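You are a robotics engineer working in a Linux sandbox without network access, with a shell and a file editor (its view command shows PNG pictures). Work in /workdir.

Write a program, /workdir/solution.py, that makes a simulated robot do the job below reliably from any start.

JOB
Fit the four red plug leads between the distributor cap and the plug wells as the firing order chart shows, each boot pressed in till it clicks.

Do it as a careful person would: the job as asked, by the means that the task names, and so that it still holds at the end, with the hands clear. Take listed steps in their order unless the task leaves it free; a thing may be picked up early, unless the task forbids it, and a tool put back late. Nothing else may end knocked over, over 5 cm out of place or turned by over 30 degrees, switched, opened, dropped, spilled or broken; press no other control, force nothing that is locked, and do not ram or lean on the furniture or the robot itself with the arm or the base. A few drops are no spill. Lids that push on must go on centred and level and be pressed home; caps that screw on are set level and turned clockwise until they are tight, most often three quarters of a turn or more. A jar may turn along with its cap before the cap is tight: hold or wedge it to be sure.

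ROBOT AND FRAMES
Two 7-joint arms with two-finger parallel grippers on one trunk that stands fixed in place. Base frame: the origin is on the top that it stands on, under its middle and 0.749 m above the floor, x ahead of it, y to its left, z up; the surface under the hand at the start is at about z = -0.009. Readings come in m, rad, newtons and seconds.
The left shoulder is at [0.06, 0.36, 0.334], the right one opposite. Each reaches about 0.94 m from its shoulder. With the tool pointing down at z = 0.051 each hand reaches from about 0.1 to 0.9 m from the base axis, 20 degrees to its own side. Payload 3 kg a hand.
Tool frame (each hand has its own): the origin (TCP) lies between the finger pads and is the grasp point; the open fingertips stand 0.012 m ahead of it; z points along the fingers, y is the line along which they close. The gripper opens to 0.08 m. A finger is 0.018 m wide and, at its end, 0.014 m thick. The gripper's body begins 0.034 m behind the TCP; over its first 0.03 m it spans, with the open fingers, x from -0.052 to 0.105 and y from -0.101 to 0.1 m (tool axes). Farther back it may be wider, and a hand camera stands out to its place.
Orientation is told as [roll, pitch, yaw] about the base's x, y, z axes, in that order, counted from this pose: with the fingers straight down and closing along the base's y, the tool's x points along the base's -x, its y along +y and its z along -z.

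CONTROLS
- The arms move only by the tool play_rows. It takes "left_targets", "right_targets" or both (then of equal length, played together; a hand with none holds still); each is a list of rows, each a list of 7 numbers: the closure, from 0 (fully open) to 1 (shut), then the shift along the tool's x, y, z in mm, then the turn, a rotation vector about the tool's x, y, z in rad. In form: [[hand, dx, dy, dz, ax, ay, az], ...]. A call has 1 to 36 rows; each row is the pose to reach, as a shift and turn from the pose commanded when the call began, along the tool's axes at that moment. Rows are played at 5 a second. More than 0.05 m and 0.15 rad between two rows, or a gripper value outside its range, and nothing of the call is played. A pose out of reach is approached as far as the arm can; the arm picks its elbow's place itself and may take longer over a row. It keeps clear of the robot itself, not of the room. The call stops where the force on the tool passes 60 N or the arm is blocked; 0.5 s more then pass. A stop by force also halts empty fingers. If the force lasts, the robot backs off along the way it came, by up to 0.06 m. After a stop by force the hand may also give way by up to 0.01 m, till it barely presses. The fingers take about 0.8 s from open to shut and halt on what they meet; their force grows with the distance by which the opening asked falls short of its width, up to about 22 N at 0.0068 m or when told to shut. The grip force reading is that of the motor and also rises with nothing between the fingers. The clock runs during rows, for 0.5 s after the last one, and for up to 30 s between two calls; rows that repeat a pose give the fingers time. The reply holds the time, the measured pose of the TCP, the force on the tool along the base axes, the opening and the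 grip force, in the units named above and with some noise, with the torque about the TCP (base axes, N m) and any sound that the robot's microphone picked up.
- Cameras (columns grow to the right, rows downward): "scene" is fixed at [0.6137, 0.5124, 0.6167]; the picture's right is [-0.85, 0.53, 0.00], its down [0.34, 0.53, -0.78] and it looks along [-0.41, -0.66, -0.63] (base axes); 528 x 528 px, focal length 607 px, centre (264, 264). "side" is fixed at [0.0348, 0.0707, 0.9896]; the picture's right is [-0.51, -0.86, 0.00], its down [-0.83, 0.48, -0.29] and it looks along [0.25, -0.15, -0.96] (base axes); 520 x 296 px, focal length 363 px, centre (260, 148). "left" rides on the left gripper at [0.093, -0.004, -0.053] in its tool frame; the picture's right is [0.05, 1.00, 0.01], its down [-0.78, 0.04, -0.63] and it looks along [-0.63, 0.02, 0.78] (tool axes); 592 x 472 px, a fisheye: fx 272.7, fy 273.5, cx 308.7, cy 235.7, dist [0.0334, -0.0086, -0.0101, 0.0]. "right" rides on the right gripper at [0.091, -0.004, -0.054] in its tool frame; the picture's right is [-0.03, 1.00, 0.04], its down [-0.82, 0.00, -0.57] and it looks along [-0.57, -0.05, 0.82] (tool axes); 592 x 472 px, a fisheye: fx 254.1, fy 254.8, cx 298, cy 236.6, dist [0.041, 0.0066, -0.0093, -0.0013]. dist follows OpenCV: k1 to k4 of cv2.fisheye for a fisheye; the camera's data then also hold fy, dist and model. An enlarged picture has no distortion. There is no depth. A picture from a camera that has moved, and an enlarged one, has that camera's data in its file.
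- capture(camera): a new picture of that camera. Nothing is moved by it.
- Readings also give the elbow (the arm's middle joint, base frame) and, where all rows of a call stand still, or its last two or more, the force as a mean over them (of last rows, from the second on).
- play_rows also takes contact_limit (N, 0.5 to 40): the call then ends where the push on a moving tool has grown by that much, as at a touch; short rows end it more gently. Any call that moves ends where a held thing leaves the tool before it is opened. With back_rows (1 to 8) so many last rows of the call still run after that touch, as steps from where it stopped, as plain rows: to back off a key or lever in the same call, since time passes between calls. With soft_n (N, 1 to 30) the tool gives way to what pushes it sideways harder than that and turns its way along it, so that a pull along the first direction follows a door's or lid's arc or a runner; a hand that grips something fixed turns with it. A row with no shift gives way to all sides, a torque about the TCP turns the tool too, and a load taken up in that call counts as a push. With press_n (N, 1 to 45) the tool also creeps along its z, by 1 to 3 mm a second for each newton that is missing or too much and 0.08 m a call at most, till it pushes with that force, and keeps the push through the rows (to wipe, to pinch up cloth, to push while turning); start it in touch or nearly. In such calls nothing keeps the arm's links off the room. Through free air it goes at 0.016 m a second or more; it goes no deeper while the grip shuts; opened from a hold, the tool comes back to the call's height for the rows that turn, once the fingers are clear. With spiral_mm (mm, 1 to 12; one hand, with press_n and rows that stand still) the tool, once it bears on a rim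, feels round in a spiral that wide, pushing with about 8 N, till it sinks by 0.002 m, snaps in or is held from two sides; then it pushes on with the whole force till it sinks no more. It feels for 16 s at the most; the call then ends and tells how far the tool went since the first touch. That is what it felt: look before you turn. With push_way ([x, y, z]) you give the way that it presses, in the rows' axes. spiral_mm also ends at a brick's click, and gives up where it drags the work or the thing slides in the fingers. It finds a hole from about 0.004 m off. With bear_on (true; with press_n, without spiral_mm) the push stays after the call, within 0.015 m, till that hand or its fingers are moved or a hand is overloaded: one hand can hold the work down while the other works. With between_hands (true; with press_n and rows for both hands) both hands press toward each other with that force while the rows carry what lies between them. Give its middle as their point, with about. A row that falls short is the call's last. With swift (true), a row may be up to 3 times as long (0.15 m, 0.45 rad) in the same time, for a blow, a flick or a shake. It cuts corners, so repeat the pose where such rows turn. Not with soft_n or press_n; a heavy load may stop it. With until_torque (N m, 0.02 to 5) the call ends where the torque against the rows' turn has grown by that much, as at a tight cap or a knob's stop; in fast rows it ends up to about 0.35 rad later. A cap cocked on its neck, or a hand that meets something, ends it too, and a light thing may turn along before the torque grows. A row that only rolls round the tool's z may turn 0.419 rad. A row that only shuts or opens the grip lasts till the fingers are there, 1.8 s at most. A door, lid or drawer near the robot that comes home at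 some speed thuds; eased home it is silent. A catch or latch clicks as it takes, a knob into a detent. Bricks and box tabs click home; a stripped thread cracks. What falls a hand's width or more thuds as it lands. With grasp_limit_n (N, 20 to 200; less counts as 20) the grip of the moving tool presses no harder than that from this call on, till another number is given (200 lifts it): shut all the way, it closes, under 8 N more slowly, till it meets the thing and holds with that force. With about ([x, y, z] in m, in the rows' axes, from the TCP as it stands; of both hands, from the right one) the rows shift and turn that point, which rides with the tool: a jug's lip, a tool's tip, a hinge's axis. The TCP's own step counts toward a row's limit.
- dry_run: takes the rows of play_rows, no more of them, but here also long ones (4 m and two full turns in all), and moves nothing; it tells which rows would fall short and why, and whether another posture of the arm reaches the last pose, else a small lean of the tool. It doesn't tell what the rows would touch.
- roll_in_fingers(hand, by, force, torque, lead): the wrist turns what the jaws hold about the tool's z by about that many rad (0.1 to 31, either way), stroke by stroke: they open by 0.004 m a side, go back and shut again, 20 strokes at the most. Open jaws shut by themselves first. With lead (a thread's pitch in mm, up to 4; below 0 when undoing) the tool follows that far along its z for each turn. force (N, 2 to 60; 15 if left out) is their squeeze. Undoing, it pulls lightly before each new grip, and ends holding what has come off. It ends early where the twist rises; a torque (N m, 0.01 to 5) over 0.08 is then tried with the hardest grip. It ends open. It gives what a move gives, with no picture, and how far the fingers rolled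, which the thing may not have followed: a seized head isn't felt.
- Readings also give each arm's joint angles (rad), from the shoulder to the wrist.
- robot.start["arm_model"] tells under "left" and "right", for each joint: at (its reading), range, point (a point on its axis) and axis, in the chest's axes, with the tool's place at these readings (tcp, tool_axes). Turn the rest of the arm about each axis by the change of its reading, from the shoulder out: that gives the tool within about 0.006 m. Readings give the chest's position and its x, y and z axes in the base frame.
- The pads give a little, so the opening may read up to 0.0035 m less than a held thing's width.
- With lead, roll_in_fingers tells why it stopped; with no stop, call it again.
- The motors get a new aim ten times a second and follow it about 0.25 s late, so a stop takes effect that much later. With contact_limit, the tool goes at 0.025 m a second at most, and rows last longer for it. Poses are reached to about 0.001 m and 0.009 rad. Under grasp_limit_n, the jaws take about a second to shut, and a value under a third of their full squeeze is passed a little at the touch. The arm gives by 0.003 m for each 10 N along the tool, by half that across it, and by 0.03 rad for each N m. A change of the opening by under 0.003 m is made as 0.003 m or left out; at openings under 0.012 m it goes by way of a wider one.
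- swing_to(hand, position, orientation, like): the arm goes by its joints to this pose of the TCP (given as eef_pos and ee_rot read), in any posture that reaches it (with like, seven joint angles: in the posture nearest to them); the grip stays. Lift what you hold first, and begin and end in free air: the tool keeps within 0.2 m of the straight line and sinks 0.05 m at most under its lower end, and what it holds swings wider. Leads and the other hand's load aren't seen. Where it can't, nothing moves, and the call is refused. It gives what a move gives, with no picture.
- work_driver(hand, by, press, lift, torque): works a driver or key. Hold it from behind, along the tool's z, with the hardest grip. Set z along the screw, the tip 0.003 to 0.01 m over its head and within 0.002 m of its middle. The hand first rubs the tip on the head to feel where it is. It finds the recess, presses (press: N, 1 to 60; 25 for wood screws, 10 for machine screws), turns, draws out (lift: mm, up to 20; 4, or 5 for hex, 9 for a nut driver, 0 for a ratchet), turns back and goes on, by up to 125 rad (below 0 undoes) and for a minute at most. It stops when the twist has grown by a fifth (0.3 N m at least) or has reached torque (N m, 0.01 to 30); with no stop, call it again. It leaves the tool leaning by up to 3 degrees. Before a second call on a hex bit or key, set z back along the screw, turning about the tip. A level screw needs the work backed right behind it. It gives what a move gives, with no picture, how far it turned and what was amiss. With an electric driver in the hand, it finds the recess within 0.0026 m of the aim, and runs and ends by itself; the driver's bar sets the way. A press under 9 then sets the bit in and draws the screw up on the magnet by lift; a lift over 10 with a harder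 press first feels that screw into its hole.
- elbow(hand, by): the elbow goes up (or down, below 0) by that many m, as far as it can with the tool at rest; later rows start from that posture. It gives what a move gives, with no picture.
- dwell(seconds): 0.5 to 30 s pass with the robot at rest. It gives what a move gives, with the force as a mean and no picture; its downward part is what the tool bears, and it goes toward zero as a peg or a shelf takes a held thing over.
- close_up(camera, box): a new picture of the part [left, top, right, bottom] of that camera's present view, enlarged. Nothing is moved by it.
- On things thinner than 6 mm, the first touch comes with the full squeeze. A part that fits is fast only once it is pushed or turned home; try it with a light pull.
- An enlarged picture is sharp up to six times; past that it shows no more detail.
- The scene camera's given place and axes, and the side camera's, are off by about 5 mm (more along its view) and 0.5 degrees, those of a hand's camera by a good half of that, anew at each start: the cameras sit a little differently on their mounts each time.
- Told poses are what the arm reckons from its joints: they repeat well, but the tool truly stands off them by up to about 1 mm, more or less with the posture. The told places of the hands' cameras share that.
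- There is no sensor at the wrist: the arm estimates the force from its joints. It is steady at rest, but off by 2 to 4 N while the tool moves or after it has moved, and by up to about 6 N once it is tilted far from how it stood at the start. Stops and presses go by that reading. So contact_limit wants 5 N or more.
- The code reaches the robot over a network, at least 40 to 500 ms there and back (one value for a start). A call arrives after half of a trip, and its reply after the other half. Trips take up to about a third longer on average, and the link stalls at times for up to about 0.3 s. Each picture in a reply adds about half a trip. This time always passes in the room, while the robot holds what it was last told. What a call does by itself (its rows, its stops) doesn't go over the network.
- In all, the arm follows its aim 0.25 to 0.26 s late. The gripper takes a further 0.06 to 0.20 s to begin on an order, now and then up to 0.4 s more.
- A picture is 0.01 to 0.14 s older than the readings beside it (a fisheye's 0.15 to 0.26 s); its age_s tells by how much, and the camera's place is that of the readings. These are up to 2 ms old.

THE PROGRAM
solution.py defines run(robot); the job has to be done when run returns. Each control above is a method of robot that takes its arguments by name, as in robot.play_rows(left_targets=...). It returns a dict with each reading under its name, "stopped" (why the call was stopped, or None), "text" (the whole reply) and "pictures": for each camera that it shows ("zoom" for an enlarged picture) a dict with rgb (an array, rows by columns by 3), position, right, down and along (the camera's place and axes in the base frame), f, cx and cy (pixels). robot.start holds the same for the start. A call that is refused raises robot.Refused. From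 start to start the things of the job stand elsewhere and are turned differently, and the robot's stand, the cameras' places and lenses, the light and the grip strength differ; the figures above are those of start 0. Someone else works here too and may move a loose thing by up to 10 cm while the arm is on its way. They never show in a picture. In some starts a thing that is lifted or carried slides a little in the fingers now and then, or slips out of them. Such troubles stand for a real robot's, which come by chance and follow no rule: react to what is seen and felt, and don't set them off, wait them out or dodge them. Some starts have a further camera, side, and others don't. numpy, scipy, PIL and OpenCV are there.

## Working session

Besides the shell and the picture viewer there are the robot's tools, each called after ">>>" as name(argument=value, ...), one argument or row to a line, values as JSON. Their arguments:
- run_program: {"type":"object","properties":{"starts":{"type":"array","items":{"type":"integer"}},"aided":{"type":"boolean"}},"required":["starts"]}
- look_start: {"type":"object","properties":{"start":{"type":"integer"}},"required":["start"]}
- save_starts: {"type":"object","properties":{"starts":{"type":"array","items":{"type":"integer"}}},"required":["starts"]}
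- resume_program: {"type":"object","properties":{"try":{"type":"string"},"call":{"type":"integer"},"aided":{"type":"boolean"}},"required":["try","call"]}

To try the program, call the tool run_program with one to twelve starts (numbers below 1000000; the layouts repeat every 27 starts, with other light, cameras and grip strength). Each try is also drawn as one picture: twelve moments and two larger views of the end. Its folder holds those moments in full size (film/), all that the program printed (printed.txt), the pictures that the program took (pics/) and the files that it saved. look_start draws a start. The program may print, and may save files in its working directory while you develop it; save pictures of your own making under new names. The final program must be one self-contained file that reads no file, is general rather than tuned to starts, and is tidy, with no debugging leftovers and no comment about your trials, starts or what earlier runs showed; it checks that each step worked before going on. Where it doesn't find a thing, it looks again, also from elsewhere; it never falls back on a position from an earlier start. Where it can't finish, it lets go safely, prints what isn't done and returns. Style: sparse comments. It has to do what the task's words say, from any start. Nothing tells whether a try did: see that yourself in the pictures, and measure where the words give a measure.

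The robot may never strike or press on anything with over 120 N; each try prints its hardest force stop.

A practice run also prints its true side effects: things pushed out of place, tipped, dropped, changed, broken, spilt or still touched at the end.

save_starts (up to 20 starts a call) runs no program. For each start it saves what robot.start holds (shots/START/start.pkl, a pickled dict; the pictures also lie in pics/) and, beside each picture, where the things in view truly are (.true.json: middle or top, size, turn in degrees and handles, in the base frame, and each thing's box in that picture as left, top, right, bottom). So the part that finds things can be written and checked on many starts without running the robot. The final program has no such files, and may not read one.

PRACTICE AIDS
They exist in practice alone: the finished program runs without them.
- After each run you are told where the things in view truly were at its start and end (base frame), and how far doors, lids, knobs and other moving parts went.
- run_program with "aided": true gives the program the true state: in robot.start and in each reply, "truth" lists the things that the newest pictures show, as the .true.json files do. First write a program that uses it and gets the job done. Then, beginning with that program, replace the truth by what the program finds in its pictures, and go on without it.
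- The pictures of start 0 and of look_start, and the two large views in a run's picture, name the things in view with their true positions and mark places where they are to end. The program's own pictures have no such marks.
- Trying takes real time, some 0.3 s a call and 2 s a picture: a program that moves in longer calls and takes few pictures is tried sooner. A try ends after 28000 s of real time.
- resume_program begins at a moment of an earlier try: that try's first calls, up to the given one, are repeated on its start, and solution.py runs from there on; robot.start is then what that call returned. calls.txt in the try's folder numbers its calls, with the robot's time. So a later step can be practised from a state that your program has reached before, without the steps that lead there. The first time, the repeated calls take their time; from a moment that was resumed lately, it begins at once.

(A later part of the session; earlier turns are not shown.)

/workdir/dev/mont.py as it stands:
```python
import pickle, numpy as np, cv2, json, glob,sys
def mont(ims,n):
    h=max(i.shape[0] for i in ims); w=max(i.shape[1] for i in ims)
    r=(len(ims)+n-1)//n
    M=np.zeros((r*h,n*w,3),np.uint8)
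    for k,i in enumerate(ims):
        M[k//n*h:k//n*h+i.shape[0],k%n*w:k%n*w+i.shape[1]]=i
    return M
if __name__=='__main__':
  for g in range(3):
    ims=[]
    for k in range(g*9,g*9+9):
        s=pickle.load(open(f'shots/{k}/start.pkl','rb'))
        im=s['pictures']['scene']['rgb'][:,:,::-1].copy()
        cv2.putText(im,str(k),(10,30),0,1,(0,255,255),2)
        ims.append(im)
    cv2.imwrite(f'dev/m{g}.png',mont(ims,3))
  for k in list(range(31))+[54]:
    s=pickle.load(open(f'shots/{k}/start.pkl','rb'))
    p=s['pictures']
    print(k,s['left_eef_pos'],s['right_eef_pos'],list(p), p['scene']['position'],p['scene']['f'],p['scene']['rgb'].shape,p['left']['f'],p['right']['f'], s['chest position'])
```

```bash
cd /workdir; sed -n 1,215p dev/parts/20_see.py
```

```text
# ---------------------------------------------------------------- cables

CABLE_RADIUS = 0.0035
RIDGE_SCALES = np.array([1.6, 2.6, 4.2, 6.8])


def fused(wide, enlarged):
    """One picture with the field of the first and the detail of the second."""
    axes = dict(zip(("right", "down", "along"), wide.pose.R.T))
    view = View(dict(axes, rgb=0, position=wide.pose.p, f=400, cx=420, cy=350, model="fisheye", dist=[0]), wide.camera)
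    points = view.pose.p + view.rays(grid(np.arange(640), np.arange(840))[..., ::-1])
    pixels = enlarged.project(points)
    view.rgb = np.where(enlarged.shows(pixels)[..., None], sample(enlarged.rgb, pixels), wide.colours(points))
    view.robot = wide.robot
    return view


def unhidden(view):
    """Mask of the pixels that the robot does not cover."""
    rows, columns = view.rgb.shape[:2]
    pixels = grid(np.arange(3.5, rows, 8), np.arange(3.5, columns, 8))[..., ::-1]
    centres, radii = view.robot[:, :3] - view.pose.p, view.robot[:, 3]
    ahead = norm(centres) > radii + 0.015
    covered = view.rays(pixels) @ centres[ahead].T > np.sqrt(norm(centres[ahead]) ** 2 - radii[ahead] ** 2)
    return cv2.resize(np.float32(view.shows(pixels) & ~covered.any(axis=-1)), (columns, rows))


def features(view):
    """Channels that are high on rubber, on brass, on red cable and wherever the view is free."""
    if view.maps is None:
        r, g, b = np.moveaxis(view.rgb, -1, 0)
        light = view.rgb.max(axis=-1) + 1.5 * np.maximum(0, blur(g - (r + b) / 2, 1))
        brass = 0.85 * g - b - 0.5 * np.maximum(0, r - 1.35 * g) - np.maximum(0, g - r)
        view.maps = np.dstack([-light, np.maximum(brass, 0), np.maximum(r - 1.2 * np.maximum(g, b), 0) / 3, unhidden(view)])
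    return view.maps


def ridges(view):
    """How much each pixel looks like the middle of a red cable, at four apparent widths; -1 where hidden."""
    if view.ridges is None:
        red, free = features(view)[..., 2], features(view)[..., 3]
        red, layers = red * 46 / max(np.percentile(red, 99.7), 20), []
        for sigma in RIDGE_SCALES:
            smooth = blur(red, sigma)
            xx, yy, xy = (cv2.Sobel(smooth, -1, *order) / 4 for order in ((2, 0), (0, 2), (1, 1)))
            bend = sigma ** 2 * (np.hypot((xx - yy) / 2, xy) - (xx + yy) / 2)
            layers.append(np.where(free > 0.9, np.tanh(np.maximum(bend, 0) / 11) * ramp(red, 8, 20), -1))
        view.ridges = np.dstack(layers).astype(np.float32)
    return view.ridges


def cable_seen(view, points):
    values = sample(ridges(view) + 1, view.project(points)) - 1
    size = 0.65 * CABLE_RADIUS * view.f[0] / norm(points - view.pose.p)
    layer = np.searchsorted(np.sqrt(RIDGE_SCALES[1:] * RIDGE_SCALES[:-1]), size)
    return np.take_along_axis(values, layer[..., None], axis=-1)[..., 0]


def cable_score(views, points):
    values = np.array([cable_seen(view, points) for view in views])
    return np.maximum(values, 0).sum(axis=0) / np.maximum(np.sum(values >= 0, axis=0), 0.6 * len(views))


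def thinned(points, cell):
    """Indices of the first point in each cell of space, in their order."""
    return np.sort(np.unique(np.floor(points / cell).astype(np.int64) @ [1, 1 << 16, 1 << 32], return_index=True)[1])


def cable_cloud(views, stand):
    """Points on the cables' middle lines."""
    heights = stand.table + np.arange(0.001, 0.33, 0.0025)
    found, scores = [], []
    for view in views:
        ridge = ridges(view)[..., :3].max(axis=-1)
        pixels = np.argwhere((ridge > 0.5) & (ridge > ndimage.maximum_filter(ridge, 3) - 0.02))[::3, ::-1]
        rays = view.rays(pixels)
        rays = rays[rays[:, 2] < -0.3]
        points = view.pose.p + rays[:, None] * ((heights - view.pose.p[2]) / rays[:, 2:])[..., None]
        misses = np.zeros(points.shape[:2])
        for other in views:
            alive = misses < 2
            misses[alive] += np.abs(cable_seen(other, points[alive])) < 0.1 if alive.any() else 0
        score = np.zeros(points.shape[:2])
        if np.any(misses < 2):
            score[misses < 2] = cable_score(views, points[misses < 2])
        found.append(points[np.arange(len(points)), score.argmax(axis=1)])
        scores.append(score.max(axis=1))
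    found, scores = np.vstack(found), np.concatenate(scores)
    found = found[np.argsort(-scores)[:np.sum(scores > 0.55)]]
    found = found[stand_distance(found, stand) > 0.001]
    found = found[thinned(found, 0.003)]
    return found[cKDTree(found).query_ball_point(found, 0.012, return_length=True) > 3]


# ---------------------------------------------------------------- boots

@dataclass
class Kind:
    """A boot's outline: where its chamfer, plug, body and cone end, counted from the tip, and their radii."""
    name: str
    chamfer: float
    plug: float
    body: float
    length: float
    tip_radius: float
    plug_radius: float
    radius: float
    cone_radius: float
    root_radius: float

    def scaled(self, s):
        return Kind(self.name, *(s * v for v in list(vars(self).values())[1:]))


SHORT = Kind("short", 0.002, 0.0133, 0.035, 0.0462, 0.0022, 0.0036, 0.0078, 0.007, 0.00405)
LONG = Kind("long", 0.002, 0.0318, 0.0618, 0.072, 0.0058, 0.0072, 0.0101, 0.0096, 0.004)


@dataclass(eq=False)
class Boot:
    """`way` points from the cable to the tip."""
    kind: Kind
    tip: np.ndarray
    way: np.ndarray
    score: float = 0.0
    hole: int = None

    @property
    def seated(self):
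        return self.hole is not None

    def at(self, distance):
        return self.tip - np.multiply.outer(distance, self.way)

    @property
    def root(self):
        return self.at(self.kind.length)

    @property
    def middle(self):
        return self.at((self.kind.plug + self.kind.body) / 2)

    def balls(self):
        k = self.kind
        plug = np.linspace(k.plug_radius, k.plug, 4)
        body = np.linspace(k.plug + 0.004, k.body, 6)
        return np.vstack([spheres(self.at(plug), k.plug_radius), spheres(self.at(body), k.radius)])

    def moved(self, pose):
        return Boot(self.kind, pose.world(self.tip), pose.R @ self.way, self.score)


def outline(kind, tips, ways, eye, margin, density=1):
    """Points just inside and outside the edges that boots show to an eye, and the channel that tells them apart."""
    k = kind
    ahead = np.sum((tips - eye) * ways, axis=1)[:, None]
    toward = across(eye - tips, ways)
    reach = np.maximum(norm(toward), 1e-3)[:, None]
    toward = toward / reach
    sideways = np.cross(ways, toward)
    plug = int(k.name == "short")
    slope = (k.root_radius - k.cone_radius) / (k.length - k.body)
    sides = [(t, k.plug_radius, 0, plug) for t in np.linspace(1.5 * k.chamfer, 0.75 * k.plug, density * (4 - plug))]
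    sides += [(t, k.radius, 0, 0) for t in np.linspace(k.plug + 0.001, k.body - 0.001, 5 * density)]
    sides += [(k.length - d, k.root_radius - slope * d, slope, 0) for d in np.linspace(0, 0.009, density + 2)[1:-1]]
    sides += [(k.length + 0.006, CABLE_RADIUS, 0, 2)]
    edges = [(t, r, np.clip((r + m * (ahead - t)) / reach, -1, 1), 0, 1, channel) for t, r, m, channel in sides]
    behind = np.sign(ahead - k.plug)
    blunt = np.abs(ahead) > reach
    edges += [(k.chamfer * blunt, np.where(blunt, k.plug_radius, k.tip_radius), np.sign(ahead) * c, -1, 0, plug)
              for c in (0.99, 0.85)]
    edges += [(k.plug, k.radius, behind * (0.5 + 0.2 * plug), -1, 0.3, 0)]
    edges += [(k.length, k.root_radius, c + 0 * ahead, -1, 0, 2) for c in (0.99, 0.93)]
    edges += [(k.plug, np.where(behind > 0, k.radius, k.plug_radius), 0.98 + 0 * ahead, 1, 0, 1)] * plug
    t, r, cos, along, out, channel = (np.hstack([np.broadcast_to(v, ahead.shape) for v in column] * 2)[..., None]
                                      for column in zip(*edges))
    sin = np.sqrt(1 - cos ** 2) * np.repeat([1, -1], len(edges))[:, None]
    radial = cos * toward[:, None] + sin * sideways[:, None]
    points = tips[:, None] - t * ways[:, None] + r * radial
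    step = margin * (out * radial - along * ways[:, None])
    return np.stack([points - step, points + step]), channel[0, :, 0]


def boot_scores(views, kind, tips, ways, margin):
    total = count = 0
    for view in views:
        sigma = max(0.7, round(0.6 * margin * view.f[0] / np.median(norm(tips - view.pose.p))))
        if sigma not in view.soft:
            view.soft[sigma] = blur(features(view), sigma)
        points, channel = outline(kind, tips, ways, view.pose.p, margin)
        values = sample(view.soft[sigma], view.project(points))
        inner, outer = values[:, :, np.arange(len(channel)), channel]
        contrast = np.maximum((inner - outer) / (np.abs(inner - outer) + 6), -0.3)
        contrast = np.where(channel == 0, np.minimum(contrast, ramp(inner, -130, -80)), contrast)
        contrast -= (channel != 2) * ramp(values[0, ..., 2], 15, 35) * 0.5
        free = values[..., 3].min(axis=0)
        total = total + np.mean(free * contrast + (1 - free) * 0.1, axis=1)
        count = count + np.mean(free + (1 - free) * 0.3, axis=1)
    return total / count


def best_views(views, point, count):
    def merit(view):
        return sample(features(view), view.project(point))[3] * view.f[0] / norm(point - view.pose.p)

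    return sorted(views, key=merit)[-count:]


def fit_boot(views, boot, shift, tilt, margins=(0.003, 0.002, 0.0013, 0.0013), tries=150):
    """The pose near a guess that best matches the pictures; shift and tilt are the spreads searched, per axis."""
    random = np.random.default_rng(1)
    half = boot.kind.length / 2
    mean = np.concatenate([boot.at(half), boot.way])
```

```bash
cd /workdir; grep -v "^ *plan\|^ *place\|^ *shift" runs/020_start26/dbg.txt | sed -n 1,70p | cut -c1-200; sed -n 215,262p dev/parts/20_see.py
```

```text
#1 capture left 
#2 capture right 
#3 play_rows left 1.7 [0.5449, -0.062, 0.3801] F [0.3, 0.9, 0.2] w 0.08 q [ 0.71  0.27  0.01  1.59 -0.    1.28  0.72] 
#4 play_rows left 4.1 [0.4204, 0.2101, 0.3706] F [0.3, 1.6, -0.7] w 0.08 q [ 0.43 -0.04 -0.15  2.01  0.2   1.89  0.28] 
#5 capture left 
#6 capture right 
#7 play_rows left 6.0 [0.2999, 0.2106, 0.3703] F [0.6, 1.2, 0.6] w 0.08 q [ 0.49 -0.7  -0.03  2.58  0.12  1.53  0.45] 
#8 capture left 
#9 capture right 
#10 swing_to right 8.4 [0.3294, -0.5799, 0.4405] F [0.7, -0.3, -0.1] w 0.08 q [-0.28 -0.71 -0.3   2.41 -0.19  1.42 -0.49] dq 0.01
#11 swing_to left 10.6 [0.4423, -0.0646, 0.2777] F [-0.3, 1.2, 1.5] w 0.08 q [0.58 0.17 0.17 2.   0.36 1.08 1.13] dq 0.01
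#12 close_up left [154, 59, 404, 309]
#13 swing_to left 12.6 [0.3603, -0.0298, 0.1909] F [1.3, -0.4, 0.4] w 0.08 q [0.63 0.12 0.27 2.29 0.03 0.89 0.35] dq 0.05
#14 close_up left [205, 111, 351, 256]
#15 swing_to left 18.6 [0.4212, -0.1144, 0.1872] F [0.2, 1.3, 1.2] w 0.08 q [ 0.02  0.46  0.91  2.11 -0.48  0.67 -3.39] dq 0.02
#16 close_up left [159, 63, 398, 302]
#17 swing_to left 26.7 [0.3285, -0.1345, 0.2706] F [1.0, -0.4, 0.6] w 0.08 q [ 1.54  0.13 -0.41  2.09 -0.26  0.96  1.85] dq 0.10
#18 close_up left [151, 55, 405, 309]
#19 swing_to left 29.1 [0.2481, 0.0086, 0.3961] F [1.0, -0.5, 0.5] w 0.08 q [ 1.07 -0.75  0.02  2.73 -0.01  0.72  1.48] dq 0.03
#20 close_up left [191, 95, 365, 269]
#21 swing_to left 31.3 [0.428, 0.079, 0.3529] F [-0.3, 0.1, 2.2] w 0.08 q [ 0.49 -0.27 -0.06  2.39  0.76  1.13  0.59] dq 0.01
#22 close_up left [184, 90, 371, 277]
#23 swing_to left 34.6 [0.3308, 0.5797, 0.4397] F [0.2, 0.5, 0.6] w 0.08 q [-0.29 -0.7  -0.29  2.41 -0.19  1.42 -0.49] dq 0.00
#24 swing_to right 36.9 [0.4421, -0.0632, 0.2811] F [0.6, -1.4, -0.4] w 0.08 q [0.45 0.1  0.21 2.03 0.   1.4  0.13] dq 0.03
#25 close_up right [163, 70, 403, 310]
#26 swing_to right 39.2 [0.3598, -0.0299, 0.1952] F [1.9, -0.6, 0.3] w 0.08 q [ 0.51 -0.06  0.27  2.52  0.33  0.75  1.09] dq 0.06
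#27 close_up right [214, 120, 354, 260]
#28 swing_to right 42.7 [0.4214, -0.1156, 0.1915] F [0.5, -1.5, 0.0] w 0.08 q [ 0.46 -0.06  0.17  2.53 -0.21  0.76 -0.84] dq 0.02
#29 close_up right [168, 75, 398, 305]
#30 swing_to right 45.2 [0.3264, -0.1359, 0.2743] F [1.4, 0.7, 1.4] w 0.08 q [-0.08 -0.96  0.87  2.86  0.84  0.95 -0.42] dq 0.04
#31 close_up right [161, 68, 405, 312]
#32 swing_to right 47.3 [0.4211, -0.2721, 0.3967] F [1.9, -1.1, 1.9] w 0.08 q [-0.09 -0.45  0.13  2.34  0.37  1.51 -0.75] dq 0.00
#33 close_up right [201, 106, 367, 273]
#34 swing_to right 49.9 [0.5642, -0.1407, 0.3537] F [-0.4, -1.1, 2.0] w 0.08 q [ 0.22  0.46  0.13  1.36  0.18  1.99 -0.2 ] dq 0.03
#35 close_up right [194, 101, 373, 280]
[[0.  0.3 0.8 1.4 0.3 0.8 0.4 0.6]
 [nan nan nan nan 0.2 0.1 0.2 0.5]
 [0.6 0.3 0.  0.5 nan nan nan nan]
 [0.1 0.2 0.3 0.5 0.3 0.7 0.3 0.2]
 [0.1 0.1 0.4 0.7 0.3 0.5 0.3 0.1]
 [0.3 0.3 0.2 0.4 0.3 0.7 0.5 0.1]
 [0.3 0.1 0.2 0.5 0.4 0.2 0.3 0.2]
 [nan nan nan nan 0.4 0.9 0.4 0.4]
 [0.4 0.3 0.1 0.7 nan nan nan nan]
 [0.2 0.3 0.4 0.5 0.6 0.  0.1 0.6]
 [0.1 0.2 0.3 0.5 0.3 0.3 0.1 0.1]
 [0.1 0.2 0.2 0.2 0.1 0.2 0.1 0.1]] [ 0.0004  0.0064 -0.0025  0.0023  0.0006  0.0027 -0.0024 -0.0038  0.002  -0.0002 -0.0039  0.0007] 2.4521494435393474
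#36 swing_to right 54.3 [0.306, -0.0941, 0.3667] F [2.1, 0.7, 0.5] w 0.08 q [ 0.65 -0.96  0.26  2.98  0.12  0.51  0.22] dq 0.02
#37 close_up right [139, 19, 429, 309]
[0.99 0.97 0.99 0.95] [0.62 0.76 0.71 0.82]
[1196.3066  260.8266  310.1148  341.918 ]
[0.98 0.95 0.94 0.93] [0.7  0.71 0.79 0.59]
#38 swing_to right 56.6 [0.3003, -0.2269, 0.3997] F [0.7, -0.8, -1.0] w 0.08 q [ 0.33 -0.88  0.08  2.63  0.15  1.48  0.36] dq 0.01
#39 close_up right [139, 19, 429, 309]
#40 capture right 
#41 swing_to right 59.0 [0.435, -0.2126, 0.372] F [-1.1, -0.3, 0.0] w 0.08 q [ 0.26 -0.16  0.03  2.11  0.16  1.68  0.28] dq 0.02
#42 close_up right [139, 20, 429, 310]
#43 capture right 
#44 swing_to right 61.1 [0.5432, -0.218, 0.3582] F [1.2, -1.0, 0.2] w 0.08 q [0.16 0.37 0.05 1.51 0.18 2.04 0.25] dq 0.01
#45 close_up right [138, 19, 428, 309]
#46 capture right 
#47 swing_to left 63.8 [0.2591, 0.1283, 0.4144] F [1.4, 1.1, 0.3] w 0.08 q [ 0.36 -0.96  0.34  2.63  0.37  1.37  0.48] dq 0.01
#48 close_up left [133, 10, 423, 300]
#49 capture left 
#50 swing_to left 66.7 [0.3669, 0.1094, 0.3888] F [-0.2, 0.5, 0.9] w 0.08 q [ 0.36 -0.4   0.2   2.3   0.27  1.43  0.47] dq 0.01
#51 close_up left [132, 10, 422, 300]
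#52 capture left 
#53 swing_to left 69.0 [0.4995, 0.115, 0.359] F [-1.1, 0.4, -0.1] w 0.08 q [0.27 0.22 0.11 1.71 0.29 1.8  0.39] dq 0.01
#54 close_up left [132, 11, 422, 301]
#55 capture left 
    mean = np.concatenate([boot.at(half), boot.way])
    root = np.diag(np.concatenate([np.broadcast_to(shift, 3), np.broadcast_to(tilt, 3)]))
    covariance = root @ root
    for margin in np.repeat(margins, 2):
        x = np.vstack([mean, random.multivariate_normal(mean, covariance, tries)])
        x[:, 3:] = unit(x[:, 3:])
        scores = boot_scores(views, boot.kind, x[:, :3] + half * x[:, 3:], x[:, 3:], margin)
        best = x[np.argsort(-scores)[:12]]
        covariance = 0.85 * (best - mean).T @ (best - mean) / len(best) + 0.1 * covariance
        mean, tries = best.mean(axis=0), min(tries, 150)
    way = unit(mean[3:])
    tip = mean[:3] + half * way
    return Boot(boot.kind, tip, way, boot_scores(views, boot.kind, tip[None], way[None], margins[-1])[0])


def true_edges(view, boot, reach):
    """Where the picture has the boot's edges, within `reach` of its outline: pixels, normals and weights."""
    points, channel = outline(boot.kind, boot.tip[None], boot.way[None], view.pose.p, reach, 4)
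    inner, outer = view.project(points[:, 0])
    share, rows = np.linspace(0, 1, 61), np.arange(len(inner))
    pixels = inner[:, None] + share[:, None] * (outer - inner)[:, None]
    pace = 60 / norm(outer - inner)[:, None]
    signal = sample(blur(features(view), 1.2), pixels)[rows, :, channel]
    steep = norm(np.gradient(sample(blur(view.rgb, 1), pixels), axis=1)) * pace
    steep = ndimage.gaussian_filter1d(steep, 0.7 * pace.mean(), axis=1)
    falling = np.maximum(-np.gradient(signal, axis=1) * pace, 0)
    peak = np.argmax(np.sqrt(steep * falling) * np.exp(-6 * (share - 0.5) ** 2), axis=1)
    around = steep * (np.abs(np.arange(61) - peak[:, None]) < 3 * pace)
    mass = np.maximum(around - 0.6 * around.max(axis=1)[:, None], 1e-9)
    found = inner + (mass @ share / mass.sum(axis=1))[:, None] * (outer - inner)
    weights = ramp(steep[rows, peak], 3, 25) * ramp(falling[rows, peak], 0.5, 2) * sample(features(view), found)[:, 3]
    return found, unit(outer - inner), weights


def measure_held(views, guess):
    """The boot's pose in the fingers, from pictures in tool axes; its score is the share of its edges that fit."""
    kind, grip = guess.kind, guess.tip @ guess.way
    axes = frame(guess.way, [0, 1, 0])
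    spread = np.array([0.001, 0.002, 0.005, 0.03, 0.13])

    def posed(x):
        way = unit(guess.way + x[..., 3:] @ axes[:, :2].T)
        return Boot(kind, guess.at(grip) + x[..., :3] @ axes.T + grip * way, way)

    def misses(x, edges):
        boot = posed(x[None])
        pixels = [view.project(outline(kind, boot.tip, boot.way, view.pose.p, 0, 4)[0][0, 0]) for view in views]
        return np.array([np.sum((at - found) * normals, axis=1) * norm(view.pose.p) / view.f[0]
```

```bash
cd /workdir; grep -v "^ *plan\|^ *place\|^ *shift" runs/020_start26/dbg.txt | awk '/^PLAN 0/,/^SCAN 1/' | grep -v "close_up\|capture" | head -50| cut -c1-170; sed -n 262,290p dev/parts/20_see.py; cat dev/c16.py
```

```text
PLAN 0 h5 short [-0.104  0.197  0.008] [-0.61  0.79  0.02] r c5.7 g2.9 sl57 ro1 sk28 az45 #55
#56 swing_to left 81.6 [0.3295, 0.5803, 0.4403] F [0.8, 0.3, -0.5] w 0.08 q [-0.37 -0.69 -0.24  2.41 -0.16  1.41 -0.53] dq 0.01
#57 play_rows right 83.0 [0.543, -0.2183, 0.3581] F [1.3, -0.6, 0.3] w 0.0402 q [0.16 0.37 0.05 1.51 0.18 2.04 0.25] 
#58 swing_to right 86.5 [0.2151, 0.0239, 0.1592] F [-0.1, 0.1, 1.1] w 0.0402 q [ 1.35  0.03 -0.34  2.55  0.76  0.89  0.63] dq 0.17
#59 swing_to right 87.9 [0.1904, 0.0234, 0.0646] F [2.1, -0.2, 0.5] w 0.0402 q [ 1.47  0.28 -0.35  2.56  1.2   0.75  0.46] dq 0.02
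PRE 0.81 [-0.7  0.7 -0.3] [ 0.0095  0.0074 -0.0123]
#61 play_rows right 89.7 [0.1893, 0.0239, 0.0252] F [2.1, 0.7, 0.9] w 0.0402 q [ 1.47  0.41 -0.34  2.5   1.32  0.76  0.36] 
#62 play_rows right 91.7 [0.1904, 0.0249, 0.0078] F [-0.3, 0.1, 0.2] w 0.0402 q [ 1.45  0.47 -0.31  2.48  1.37  0.74  0.31]  stopped in row 7 (right hand): the force on t
#63 play_rows right 93.3 [0.19, 0.025, 0.009] F [-1.0, 0.6, 2.5] w 0.014 q [ 1.46  0.47 -0.31  2.48  1.37  0.74  0.31] 
WIDTH -0.0018122434744706293 0.01581224347447063
HELD 1 0.19 tip [-0.   0.4 -3.4] tilt [-0.3  1.4]
REGRIP -3.4
#65 play_rows right 95.5 [0.1903, 0.0249, 0.0079] F [0.7, 0.5, 0.1] w 0.0211 q [ 1.45  0.47 -0.31  2.48  1.37  0.74  0.31] 
#66 play_rows right 96.6 [0.1925, 0.0237, 0.0092] F [0.3, 0.6, -0.2] w 0.0211 q [ 1.45  0.47 -0.32  2.48  1.36  0.74  0.31] 
#67 play_rows right 97.8 [0.1925, 0.0236, 0.0091] F [0.4, 0.6, -0.3] w 0.014 q [ 1.45  0.47 -0.32  2.48  1.36  0.74  0.31] 
WIDTH -0.0018122434744706293 0.01581224347447063
HELD 1 0.18 tip [-0.6 -3.   1.5] tilt [-0.6 -7.5]
#69 play_rows right 101.8 [0.1907, 0.0236, 0.0652] F [0.3, -0.5, -0.2] w 0.014 q [ 1.47  0.28 -0.35  2.56  1.2   0.75  0.46] 
#70 swing_to right 103.0 [0.213, 0.0197, 0.106] F [0.6, -1.4, 0.6] w 0.014 q [ 1.51  0.1  -0.36  2.65  1.05  0.53  0.33] dq 0.06
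#71 swing_to right 104.1 [0.2359, 0.017, 0.1366] F [0.1, -0.6, -0.5] w 0.014 q [ 1.51 -0.01 -0.34  2.73  0.99  0.31  0.1 ] dq 0.19
#72 swing_to right 105.8 [0.258, 0.0138, 0.1559] F [0.1, 2.0, 1.2] w 0.014 q [ 1.22 -0.05 -0.    2.73  1.32  0.14 -0.49] dq 0.02
#73 swing_to right 108.1 [0.2811, 0.0109, 0.1628] F [-1.5, -0.5, 2.1] w 0.014 q [ 1.18 -0.02 -0.03  2.62  2.1   0.12 -1.61] dq 0.14
#74 swing_to right 109.9 [0.3036, 0.0075, 0.1584] F [-0.9, 0.8, 2.7] w 0.014 q [ 1.09 -0.02 -0.08  2.64  2.46  0.34 -2.4 ] dq 0.24
#75 swing_to right 111.5 [0.3259, 0.0041, 0.1429] F [-0.1, 2.4, 1.9] w 0.014 q [ 0.64  0.04  0.22  2.69  2.45  0.65 -2.85] dq 0.01
#76 swing_to left 114.0 [0.2682, 0.1176, 0.3069] F [0.2, 1.1, 0.0] w 0.08 q [ 0.48 -0.65  0.1   2.76  0.61  1.23 -1.16] dq 0.00
HELD 2 0.37 tip [0.9 8.2 0. ] tilt [0.7 2.7]
#79 play_rows right 118.5 [0.3298, 0.0177, 0.1022] F [0.6, 2.0, 1.9] w 0.014 q [ 0.66  0.2   0.21  2.6   2.52  0.64 -2.96] 
#80 play_rows right 127.9 [0.3307, 0.0236, 0.0913] F [-0.9, 1.8, 2.6] w 0.014 q [ 0.65  0.25  0.2   2.59  2.53  0.71 -3.  ]  the right tool went since the first touch: [0
PRESS0  [6.3 0.6 5.8]
#83 play_rows right 131.0 [0.3303, 0.0234, 0.1394] F [0.1, 1.0, 2.1] w 0.014 q [ 0.66  0.1   0.22  2.63  2.47  0.62 -2.87] 
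HELD 2 0.34 tip [ 0.2 -4.   0.3] tilt [-0. -5.]
#86 play_rows right 135.0 [0.3308, 0.0191, 0.1006] F [0.2, 2.8, 2.8] w 0.014 q [ 0.64  0.22  0.2   2.63  2.52  0.75 -3.  ] 
#87 play_rows right 143.1 [0.3302, 0.0237, 0.0904] F [2.1, 0.9, 0.9] w 0.014 q [ 0.64  0.26  0.19  2.61  2.53  0.8  -3.04]  the right tool went since the first touch: [-0
PRESS0  [4.9 1.4 5.6]
#90 play_rows right 146.2 [0.3303, 0.0239, 0.1386] F [1.2, 2.3, -0.1] w 0.014 q [ 0.65  0.1   0.21  2.65  2.48  0.71 -2.91] 
HELD 2 0.30 tip [-0.5  0.5 -0.4] tilt [-0.8  0.7]
#93 play_rows right 150.2 [0.3299, 0.0184, 0.1008] F [0.7, 2.2, 1.7] w 0.014 q [ 0.64  0.22  0.2   2.63  2.51  0.75 -2.98] 
#94 play_rows right 158.2 [0.3306, 0.0244, 0.0912] F [0.0, 0.8, 1.8] w 0.014 q [ 0.64  0.26  0.19  2.61  2.53  0.79 -3.01]  the right tool went since the first touch: [0.
PRESS0  [5.8 1.  6.7]
#97 play_rows right 161.3 [0.3308, 0.0242, 0.1385] F [1.5, 1.1, 0.9] w 0.014 q [ 0.65  0.11  0.21  2.65  2.48  0.7  -2.89] 
TROUBLE0 the boot did not click
#98 play_rows right 163.1 [0.3262, 0.0046, 0.1432] F [2.1, 2.6, 2.8] w 0.014 q [ 0.65  0.04  0.21  2.69  2.46  0.65 -2.85] 
#99 swing_to left 166.2 [0.3301, 0.5793, 0.4397] F [0.0, 0.6, 0.4] w 0.08 q [-0.47 -0.68 -0.16  2.42 -0.1   1.4  -0.58] dq 0.02
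#100 swing_to right 167.6 [0.3035, 0.0076, 0.1589] F [0.5, 0.4, 0.1] w 0.014 q [ 0.72 -0.02  0.29  2.64  2.46  0.34 -2.4 ] dq 0.13
#101 swing_to right 169.4 [0.2813, 0.0108, 0.1631] F [2.0, 0.4, 0.6] w 0.014 q [ 0.8  -0.02  0.36  2.62  2.12  0.13 -1.64] dq 0.25
#102 swing_to right 171.8 [0.2582, 0.0143, 0.1558] F [1.3, 0.8, 0.7] w 0.014 q [ 1.14 -0.04  0.08  2.73  1.36  0.14 -0.53] dq 0.06
#103 swing_to right 173.4 [0.2352, 0.0174, 0.1364] F [-0.8, 1.2, 0.1] w 0.014 q [ 1.1  -0.01  0.08  2.73  1.    0.32  0.09] dq 0.22
#104 swing_to right 174.7 [0.2128, 0.0201, 0.1065] F [-0.7, -0.9, 0.8] w 0.014 q [ 1.39  0.1  -0.24  2.65  1.02  0.52  0.35] dq 0.06
#105 swing_to right 175.8 [0.1901, 0.0238, 0.0643] F [-0.4, 0.9, 1.0] w 0.014 q [ 1.48  0.28 -0.37  2.56  1.21  0.75  0.46] dq 0.00
#106 play_rows right 179.0 [0.1907, 0.0238, 0.0096] F [-0.8, -0.3, 0.4] w 0.014 q [ 1.44  0.46 -0.3   2.48  1.36  0.74  0.31]  stopped in row 13 (right hand): the force o
        return np.array([np.sum((at - found) * normals, axis=1) * norm(view.pose.p) / view.f[0]
                         for view, at, (found, normals, _) in zip(views, pixels, edges)])

    def residuals(x, edges, weights, noise):
        off = misses(x, edges) / noise
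        return np.append(0.5 * weights * off / np.sqrt(1 + off ** 2 / 4), x / spread)

    starts = np.random.default_rng(4).normal(0, spread, (6000, 5))
    scores = boot_scores(views, kind, posed(starts).tip, posed(starts).way, 0.0015)
    fits = []
    for x in starts[np.argsort(0.005 * norm(starts / spread) ** 2 - scores)[:5]]:
        for reach, noise in ((0.003, 5e-4), (0.002, 3e-4), (0.0015, 2e-4)):
            edges = [true_edges(view, posed(x), reach) for view in views]
            weights = np.array([edge[2] for edge in edges])
            x = least_squares(residuals, x, x_scale=spread, max_nfev=6, args=(edges, weights, noise)).x
        fits.append(posed(x))
        fits[-1].score = np.mean(np.sqrt(weights) * np.exp(-(misses(x, edges) / 5e-4) ** 2))
    return max(fits, key=lambda boot: boot.score)


def find_boots(views, cloud, kinds, known):
    """The boots at the cables' ends, other than the known ones."""
    tree = cKDTree(cloud)
    roots = cloud[thinned(cloud, 0.005)]
    ways = np.array([np.linalg.svd(cloud[near] - cloud[near].mean(axis=0), full_matrices=False)[2][0]
                     for near in tree.query_ball_point(roots, 0.016)])
    roots, ways = np.repeat(np.vstack([roots, roots]), 40, axis=0), np.repeat(np.vstack([ways, -ways]), 40, axis=0)
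    random = np.random.default_rng(2)
    roots = roots + ways * random.uniform(0, 0.007, (len(ways), 1))
exec(open('/workdir/dev/common.py').read())
ims=[]
for f in sys.argv[1:]:
    o=kept('runs/'+f+'.bin')
    vs=o[0] if ('home' in f or 'held' in f) else [o[0]] if 'pre' in f else o
    ims+=[cv2.resize(255*(v.rgb/255)**.55,(480,480),interpolation=cv2.INTER_AREA) for v in vs]
save('v',ims,2 if len(ims)<5 else 3)
```

```bash
cd /workdir; cat dev/common.py; cat dev/c14.py; cat dev/ed.py; cat dev/dbg.py; nproc; free -m
```

```text
import glob,pickle,sys,os,time
sys.path.insert(0,'/workdir/dev')
from mont import mont
for f in sorted(glob.glob('/workdir/dev/parts/*.py')): exec(compile(open(f).read(),f,'exec'))
np.set_printoptions(precision=4,suppress=True,linewidth=170)
def save(name,ims,n):
    out=[]
    for i in ims:
        i=np.clip(i,0,255).astype(np.uint8)
        out.append(np.dstack([i]*3) if i.ndim==2 else i[:,:,::-1])
    cv2.imwrite('/workdir/dev/'+name+'.png',mont(out,n))
import zlib
def dbg(*a): print(*a)
def load(d):
    calls=[];start=None
    for f in sorted(glob.glob(d+'/rec*.bin')):
        s,c=pickle.loads(zlib.decompress(open(f,'rb').read())); start=start or s; calls+=c
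    return start,calls
def _obj(o):
    if isinstance(o,list): return [_obj(v) for v in o]
    if isinstance(o,dict):
        d={k:_obj(v) for k,v in o.items()}
        if '_cls' in d:
            x=object.__new__(globals()[d.pop('_cls')])
            if 'rgb' in d: d.update(rgb=d['rgb'].astype(np.float32),maps=None,ridges=None,soft={})
            vars(x).update(d); return x
        return d
    return o
def kept(f): return _obj(pickle.loads(zlib.decompress(open(f,'rb').read())))
def keep(*a): pass
def overlay(v,b,size=220,R=.055):
    c=b.at(b.kind.length/2); A=frame(c-v.pose.p,v.pose.R[:,0]); g=np.linspace(-R,R,size)
    im=v.colours(c+grid(g,g)[...,::-1]@A[:,:2].T); im=np.ascontiguousarray(255*(np.clip(im,0,255)/255)**.6)
    p,ch=outline(b.kind,b.tip[None],b.way[None],v.pose.p,0)
    q=(p[0,0]-v.pose.p)@A; q=q[:,:2]/q[:,2:]*norm(c-v.pose.p)
    for (x,y),k in zip((q/R+1)/2*(size-1),ch): cv2.circle(im,(int(round(x)),int(round(y))),1,[(0,255,0),(0,0,255),(255,255,255)][k],-1)
    return im
class FakeRobot:
    def __init__(s,d):
        s.start,s.calls=load(d); s.k=0
    def capture(s,camera): return s.calls[camera=='right'][2]
def fake_rig(d,S):
    rig=Rig(FakeRobot(d)); rig.stand=S; rig.reading=dict(rig.reading)
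    for h,y in(('left',.58),('right',-.58)):
        q,ok=rig.arms[h].solve(TOOL_DOWN,np.array([.33,y,.44]),np.array([-.3,-.7,-.28,2.45,-.18,1.4,-.5]))
        rig.reading.update({h+'_joint angles':q[0],h+'_eef_pos':[.33,y,.44],h+'_ee_rot':[0,0,0]})
    return rig
def describe(p,S):
    g=p.grasp; y=g.pose.R[:,1]; h=S.pose.R.T@heading_of(p.goal)
    return '%s c%.1f g%.1f sl%d ro%d sk%d az%d'%(p.hand[0],p.cost,g.cost,round(np.degrees(np.arccos(g.held.way[2]))),round(np.degrees(np.arcsin(y[2]))),round(np.degrees(np.arcsin(y@p.boot.way))),round(np.degrees(np.arctan2(h[1],h[0]))))
def call(d,k):
    return pickle.loads(zlib.decompress(open(d+'/rec%02d.bin'%((k-1)//40),'rb').read()))[1][(k-1)%40]
def light_load(d):
    out=[];start=None
    for f in sorted(glob.glob(d+'/rec*.bin')):
        s,c=pickle.loads(zlib.decompress(open(f,'rb').read())); start=start or s
        for n,k,o in c:
            if isinstance(o,dict) and len(out)>2: o={a:b for a,b in o.items() if a!='pictures'}
            out.append((n,k,o))
    return start,out
load=light_load
def topview(o,extra=(),W=760,H=480):
    """stand-local plot: right=-y, up=+x; and a side plot"""
    S=o['stand']; im=np.full((H+280,W,3),255,np.uint8); k=800
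    def P(p): l=S.pose.local(np.asarray(p)); return [(int(W/2-k*l[1]),int(130-k*l[0])),(int(W/2-k*l[1]),int(H+270-k*l[2]))]
    def dot(p,r,c,t=-1):
        for q in P(p): cv2.circle(im,q,max(1,int(r*k)),c,t)
    for b in extra: dot(b[:3],b[3],(170,170,170),1)
    for h in S.holes: dot(h,.006,(0,0,255),1)
    for p,r in (([0,0,0],.058),([.06,.36,0],.075),([.06,-.36,0],.075)): cv2.circle(im,P(p)[0],int(r*k),(0,0,0),1)
    for p in o['cloud']: dot(p,.001,(255,150,150))
    for l,c in zip(o['leads'],[(200,0,0),(0,150,0),(0,0,200),(180,0,180)]):
        for j in (0,1): cv2.polylines(im,[np.array([P(p)[j] for p in l.line])],False,c,1)
    for b in o['boots']:
        for x in b.balls(): dot(x[:3],x[3],(0,0,0) if b.kind.name=='long' else (150,100,0),1)
        cv2.putText(im,'%.2f'%b.score,P(b.tip)[0],0,.4,(0,0,0),1)
    return im
def bench_of(o): return Bench(o['cloud'],o['boots'],o['leads'],bystanders(o['views'],o['stand']),o['stand'].table)
def scan_of(d,n):
    o=kept(d+'/scan%02d.bin'%n)
    def same(b): return min(o['boots'],key=lambda x:norm(x.tip-b.tip))
    for l in o['leads']: l.short,l.long=same(l.short),same(l.long)
    o['seated']=[same(b) for b in o['seated']]
    return o
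exec(open('/workdir/dev/common.py').read())
np.set_printoptions(precision=3)
ims=[]
for a in sys.argv[1:]:
    d,n=a.split(':'); d='runs/'+d; o=scan_of(d,int(n)); rig=fake_rig(d,o['stand']); B=bench_of(o); rig.hard,rig.soft=B.obstacles()
    W=[(3,5,2),(4,6,3),(1,4,0),(2,7,1)]; t=time.time(); print('=====',a)
    ex=B.things
    try:
        lead,plan=choose(rig,B,next_steps(B,W,o['seated'])); print(plan.hole,describe(plan,rig.stand),rig.stand.pose.local(plan.grasp.pose.p),rig.stand.pose.local(plan.goal.p))
        sh=np.vstack([finger_spheres(plan.grasp.opening),rig.shell[plan.hand]]); ex=np.vstack([ex,np.column_stack([plan.grasp.pose.world(sh[:,:3]),sh[:,3]])])
    except Trouble as e: print(e)
    print('%.1fs'%(time.time()-t)); ims.append(cv2.resize(topview(o,ex),None,fx=.8,fy=.8,interpolation=cv2.INTER_AREA))
save('v',ims,2)
def sub(p, a, b, new):
    p='/workdir/dev/parts/'+p+'.py'; s=open(p).read(); i=s.index(a); j=s.index(b,i) if b else len(s); open(p,'w').write(s[:i]+new+s[j:])
def rep(p, a, b):
    p='/workdir/dev/parts/'+p+'.py'; s=open(p).read(); assert s.count(a)==1,(a,s.count(a)); open(p,'w').write(s.replace(a,b))


# ================= DEV ONLY
import pickle as _pk, time as _time, traceback as _tb, zlib as _zl
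np.set_printoptions(precision=4, suppress=True, linewidth=200)
_LOG = []
def dbg(*a):
    open("dbg.txt", "a").write(" ".join(str(x) for x in a) + "\n")
class _Rec:
    def __init__(s, r):
        s._r = r; s.start = r.start; s.Refused = r.Refused; s.calls = []
    def __getattr__(s, name):
        def f(**kw):
            try: out = getattr(s._r, name)(**kw)
            except s._r.Refused as e:
                s.calls.append((name, kw, str(e))); dbg("#%d" % len(s.calls), name, "REFUSED", e); raise
            s.calls.append((name, kw, out if len(s.calls) < 2 else {k: v for k, v in out.items() if k != "pictures"}))
            h = kw.get("hand") or ("left" if "left_targets" in kw else "right")
            if "time_s" in out and name in ("play_rows", "swing_to"):
                ex = [x for x in out["text"].split("\n") if not x.startswith(("left_", "right_", "chest", "time_s", "left joints", "right joints"))]
                e = ""
                if "like" in kw: e = "dq %.2f" % np.abs(np.array(kw["like"]) - out[h + "_joint angles"]).max()
                dbg("#%d" % len(s.calls), name, h, out["time_s"], out[h + "_eef_pos"], "F", out[h + "_ft_force"], "w", out[h + "_width"], "q", np.round(out[h + "_joint angles"], 2), e, *ex)
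            else: dbg("#%d" % len(s.calls), name, kw.get("camera", ""), kw.get("box", ""))
            return out
        return f
_run = run
def run(robot):
    r = _Rec(robot); t = _time.process_time()
    try: _run(r)
    except Exception:
        dbg(_tb.format_exc()); print("CRASH", _tb.format_exc()[-300:])
    import resource
    dbg("cpu", round(_time.process_time() - t), "rssMB", resource.getrusage(0).ru_maxrss // 1000)
    for i in range(0, len(r.calls), 40):
        open("rec%02d.bin" % (i // 40), "wb").write(_zl.compress(_pk.dumps((r.start if i == 0 else None, r.calls[i:i + 40])), 1))
def _plain(o):
    if isinstance(o, dict): return {k: _plain(v) for k, v in o.items()}
    if isinstance(o, (list, tuple)): return [_plain(v) for v in o]
    if type(o).__name__ in ("View", "Pose", "Stand", "Boot", "Lead", "Kind"):
        d = {k: _plain(v) for k, v in vars(o).items() if k not in ("maps", "ridges", "soft")}
        if "rgb" in d: d["rgb"] = np.clip(d["rgb"] + .5, 0, 255).astype(np.uint8)
        return dict(d, _cls=type(o).__name__)
    return o
def keep(name, o):
    open(name + ".bin", "wb").write(_zl.compress(_pk.dumps(_plain(o)), 1))
def describe(p,S):
    g=p.grasp; y=g.pose.R[:,1]; h=S.pose.R.T@heading_of(p.goal)
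    return '%s c%.1f g%.1f sl%d ro%d sk%d az%d'%(p.hand[0],p.cost,g.cost,round(np.degrees(np.arccos(g.held.way[2]))),round(np.degrees(np.arcsin(y[2]))),round(np.degrees(np.arcsin(y@p.boot.way))),round(np.degrees(np.arctan2(h[1],h[0]))))
2
               total        used        free      shared  buff/cache   available
Mem:            3984         329        3165          13         724        3655
Swap:              0           0           0
```

```bash
cd /workdir; python3 dev/c14.py 020_start26:8 020_start10:8 2>&1 | cut -c1-150 | grep -v "^  plan" | head -70; grep -v "^ *plan\|^ *place\|^ *shift" runs/020_start26/dbg.txt | awk '/^PLAN 16/,/^SCAN 17/' | grep -v "close_up\|capture" | sed -n 14,45p| cut -c1-190
```

```text
===== 020_start26:8
   place [-0.22 -0.06  0.01] long 0.0 7.6
   place [-0.22 -0.15  0.01] long 0.1 5.7
   place [-0.26  0.03  0.01] long 0.6 9.9
   place [-0.18 -0.18  0.01] long 0.8 12.4
   place [-0.24 -0.03  0.01] long 0.2 6.1
   place [-0.08  0.36  0.01] long 3.6 4.1
   place [-0.22 -0.12  0.01] long 1.1 5.8
  shift left 2700 [3, 3, 3, 1, 1, 2, 2, 0]
  shift right 2700 [3, 3, 3, 1, 1, 2, 2, 0]
no way to take the next boot
35.5s
===== 020_start10:8
   place [-0.18   0.27   0.008] short 0.0 25.0
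   place [-0.26   0.39   0.008] short 2.3 25.0
   place [-0.08   0.36   0.008] short 2.3 21.1
   place [-0.22  -0.09   0.008] long 3.4 9.5
   place [-0.16  -0.     0.008] long 3.6 5.6
   place [-0.16  -0.15   0.008] long 4.3 9.5
   place [-0.16   0.06   0.008] long 4.5 5.6
   place [-0.08   0.27   0.008] short 0.8 25.0
   place [-0.16  -0.06   0.008] long 4.2 5.9
  shift left 765 [0, 0, 0, 0, 0, 0, 0, 0]
  shift right 765 [0, 0, 0, 0, 0, 0, 0, 0]
no way to take the next boot
16.7s
HELD 1 0.62 tip [ 0.5 -2.9 -0. ] tilt [-0.5 -3.8]
#803 play_rows right 1653.1 [0.401, -0.3119, 0.0846] F [2.1, -3.3, -0.3] w 0.0191 q [ 0.32  0.14 -0.17  2.63  0.02  0.77 -1.93] 
#804 swing_to right 1654.6 [0.3995, -0.2843, 0.121] F [1.8, -3.2, 0.3] w 0.0191 q [ 0.65  0.06 -0.5   2.6   0.26  0.93 -1.89] dq 0.06
#805 swing_to right 1656.2 [0.3996, -0.2595, 0.1451] F [0.3, -1.4, 1.2] w 0.0191 q [ 0.99 -0.04 -0.83  2.63  0.34  0.92 -1.7 ] dq 0.08
#806 swing_to right 1657.2 [0.3982, -0.2563, 0.1467] F [0.2, -1.6, 1.5] w 0.0191 q [ 0.99 -0.06 -0.82  2.64  0.35  0.92 -1.68] dq 0.13
#807 swing_to right 1658.5 [0.398, -0.2391, 0.1567] F [0.1, -1.6, -0.2] w 0.0191 q [ 1.15 -0.2  -0.96  2.72  0.29  0.77 -1.46] dq 0.03
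#808 swing_to right 1659.6 [0.3969, -0.229, 0.1624] F [0.5, -1.3, -0.4] w 0.0191 q [ 1.18 -0.27 -0.98  2.76  0.27  0.69 -1.36] dq 0.03
#809 swing_to right 1660.7 [0.3834, -0.2267, 0.1441] F [1.6, -0.3, 0.7] w 0.0191 q [ 1.24 -0.2  -1.03  2.76  0.37  0.71 -1.4 ] dq 0.06
#810 swing_to right 1661.8 [0.3679, -0.2266, 0.1247] F [-0.2, -1.1, 1.1] w 0.0191 q [ 1.35 -0.13 -1.12  2.76  0.47  0.74 -1.44] dq 0.07
#811 swing_to right 1663.0 [0.3519, -0.2304, 0.1049] F [-0.6, -2.3, 0.9] w 0.0191 q [ 1.4  -0.02 -1.13  2.77  0.61  0.76 -1.5 ] dq 0.20
#812 swing_to REFUSED it found no way there; nothing moved
#813 swing_to right 1664.9 [0.3471, -0.2385, 0.0926] F [0.7, -1.1, 0.7] w 0.0191 q [ 1.83  0.16 -1.51  2.79  0.85  0.78 -1.59] dq 0.04
#814 swing_to right 1666.6 [0.38, -0.2196, 0.1364] F [-0.9, -1.2, -1.0] w 0.0191 q [ 2.24  0.44 -1.85  2.79  1.2   0.89 -1.75] dq 0.03
#815 swing_to right 1667.7 [0.3911, -0.2071, 0.158] F [0.8, -0.3, 0.4] w 0.0191 q [ 2.34  0.51 -1.93  2.8   1.29  0.9  -1.79] dq 0.03
#816 swing_to right 1668.7 [0.3954, -0.2005, 0.1683] F [1.4, -1.2, 1.1] w 0.0191 q [ 2.38  0.54 -1.97  2.8   1.32  0.92 -1.81] dq 0.03
#817 swing_to right 1670.1 [0.3994, -0.179, 0.1674] F [3.0, -0.5, -0.7] w 0.0191 q [ 2.48  0.53 -1.95  2.83  1.62  0.78 -1.88] dq 0.05
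#818 swing_to right 1671.4 [0.3937, -0.1727, 0.1637] F [3.2, -0.6, 0.1] w 0.0191 q [ 2.56  0.52 -1.93  2.86  1.84  0.67 -1.93] dq 0.07
#819 swing_to right 1672.9 [0.3916, -0.1545, 0.1561] F [2.5, -1.2, 0.2] w 0.0191 q [ 2.52  0.57 -1.8   2.88  2.24  0.7  -2.08] dq 0.08
#820 swing_to right 1674.3 [0.3928, -0.1451, 0.1491] F [3.9, -0.4, 1.1] w 0.0191 q [ 2.48  0.62 -1.67  2.88  2.56  0.72 -2.18] dq 0.10
#821 swing_to left 1677.8 [0.4705, 0.079, 0.3575] F [-0.3, 1.8, 0.5] w 0.0242 q [ 0.41 -0.09 -0.05  2.17  0.74  1.33 -1.25] dq 0.11
HELD 2 0.46 tip [ 0.4 -0.1 -2. ] tilt [-0.4 -4. ]
TROUBLE0 the boot cannot be brought upright over its hole
#824 play_rows right 1681.2 [0.3922, -0.1456, 0.1494] F [4.0, -0.3, 0.9] w 0.0191 q [ 2.48  0.61 -1.68  2.88  2.56  0.71 -2.19] 
#825 swing_to left 1684.5 [0.331, 0.5796, 0.4399] F [0.4, 0.0, 0.8] w 0.0242 q [-0.44 -0.69 -0.18  2.42 -0.12  1.4  -0.56] dq 0.02
#826 swing_to right 1686.1 [0.3906, -0.1576, 0.159] F [1.9, -0.6, 0.2] w 0.0191 q [ 2.53  0.59 -1.82  2.88  2.13  0.7  -2.  ] dq 0.08
#827 swing_to right 1687.4 [0.3936, -0.1725, 0.1644] F [1.1, -0.3, -0.2] w 0.0191 q [ 2.56  0.52 -1.94  2.86  1.86  0.66 -1.93] dq 0.07
#828 swing_to right 1688.8 [0.3991, -0.1842, 0.1687] F [1.5, -0.6, 0.6] w 0.0191 q [ 2.47  0.52 -1.97  2.82  1.52  0.81 -1.86] dq 0.04
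#829 swing_to right 1690.0 [0.3955, -0.2008, 0.1685] F [0.8, -1.8, 1.1] w 0.0191 q [ 2.38  0.55 -1.97  2.8   1.33  0.92 -1.81] dq 0.04
#830 swing_to right 1691.2 [0.3861, -0.2136, 0.1476] F [1.1, -0.7, 1.4] w 0.0191 q [ 2.29  0.49 -1.89  2.8   1.26  0.9  -1.78] dq 0.04
#831 swing_to right 1692.3 [0.3749, -0.2246, 0.1288] F [1.4, -0.4, 1.0] w 0.0191 q [ 2.2   0.41 -1.82  2.79  1.16  0.88 -1.74] dq 0.03
#832 swing_to REFUSED it found no way there; nothing moved
#833 swing_to right 1694.1 [0.3466, -0.2377, 0.0957] F [0.7, -1.6, 0.0] w 0.0191 q [ 1.84  0.23 -1.52  2.77  0.9   0.86 -1.64] dq 0.07
```

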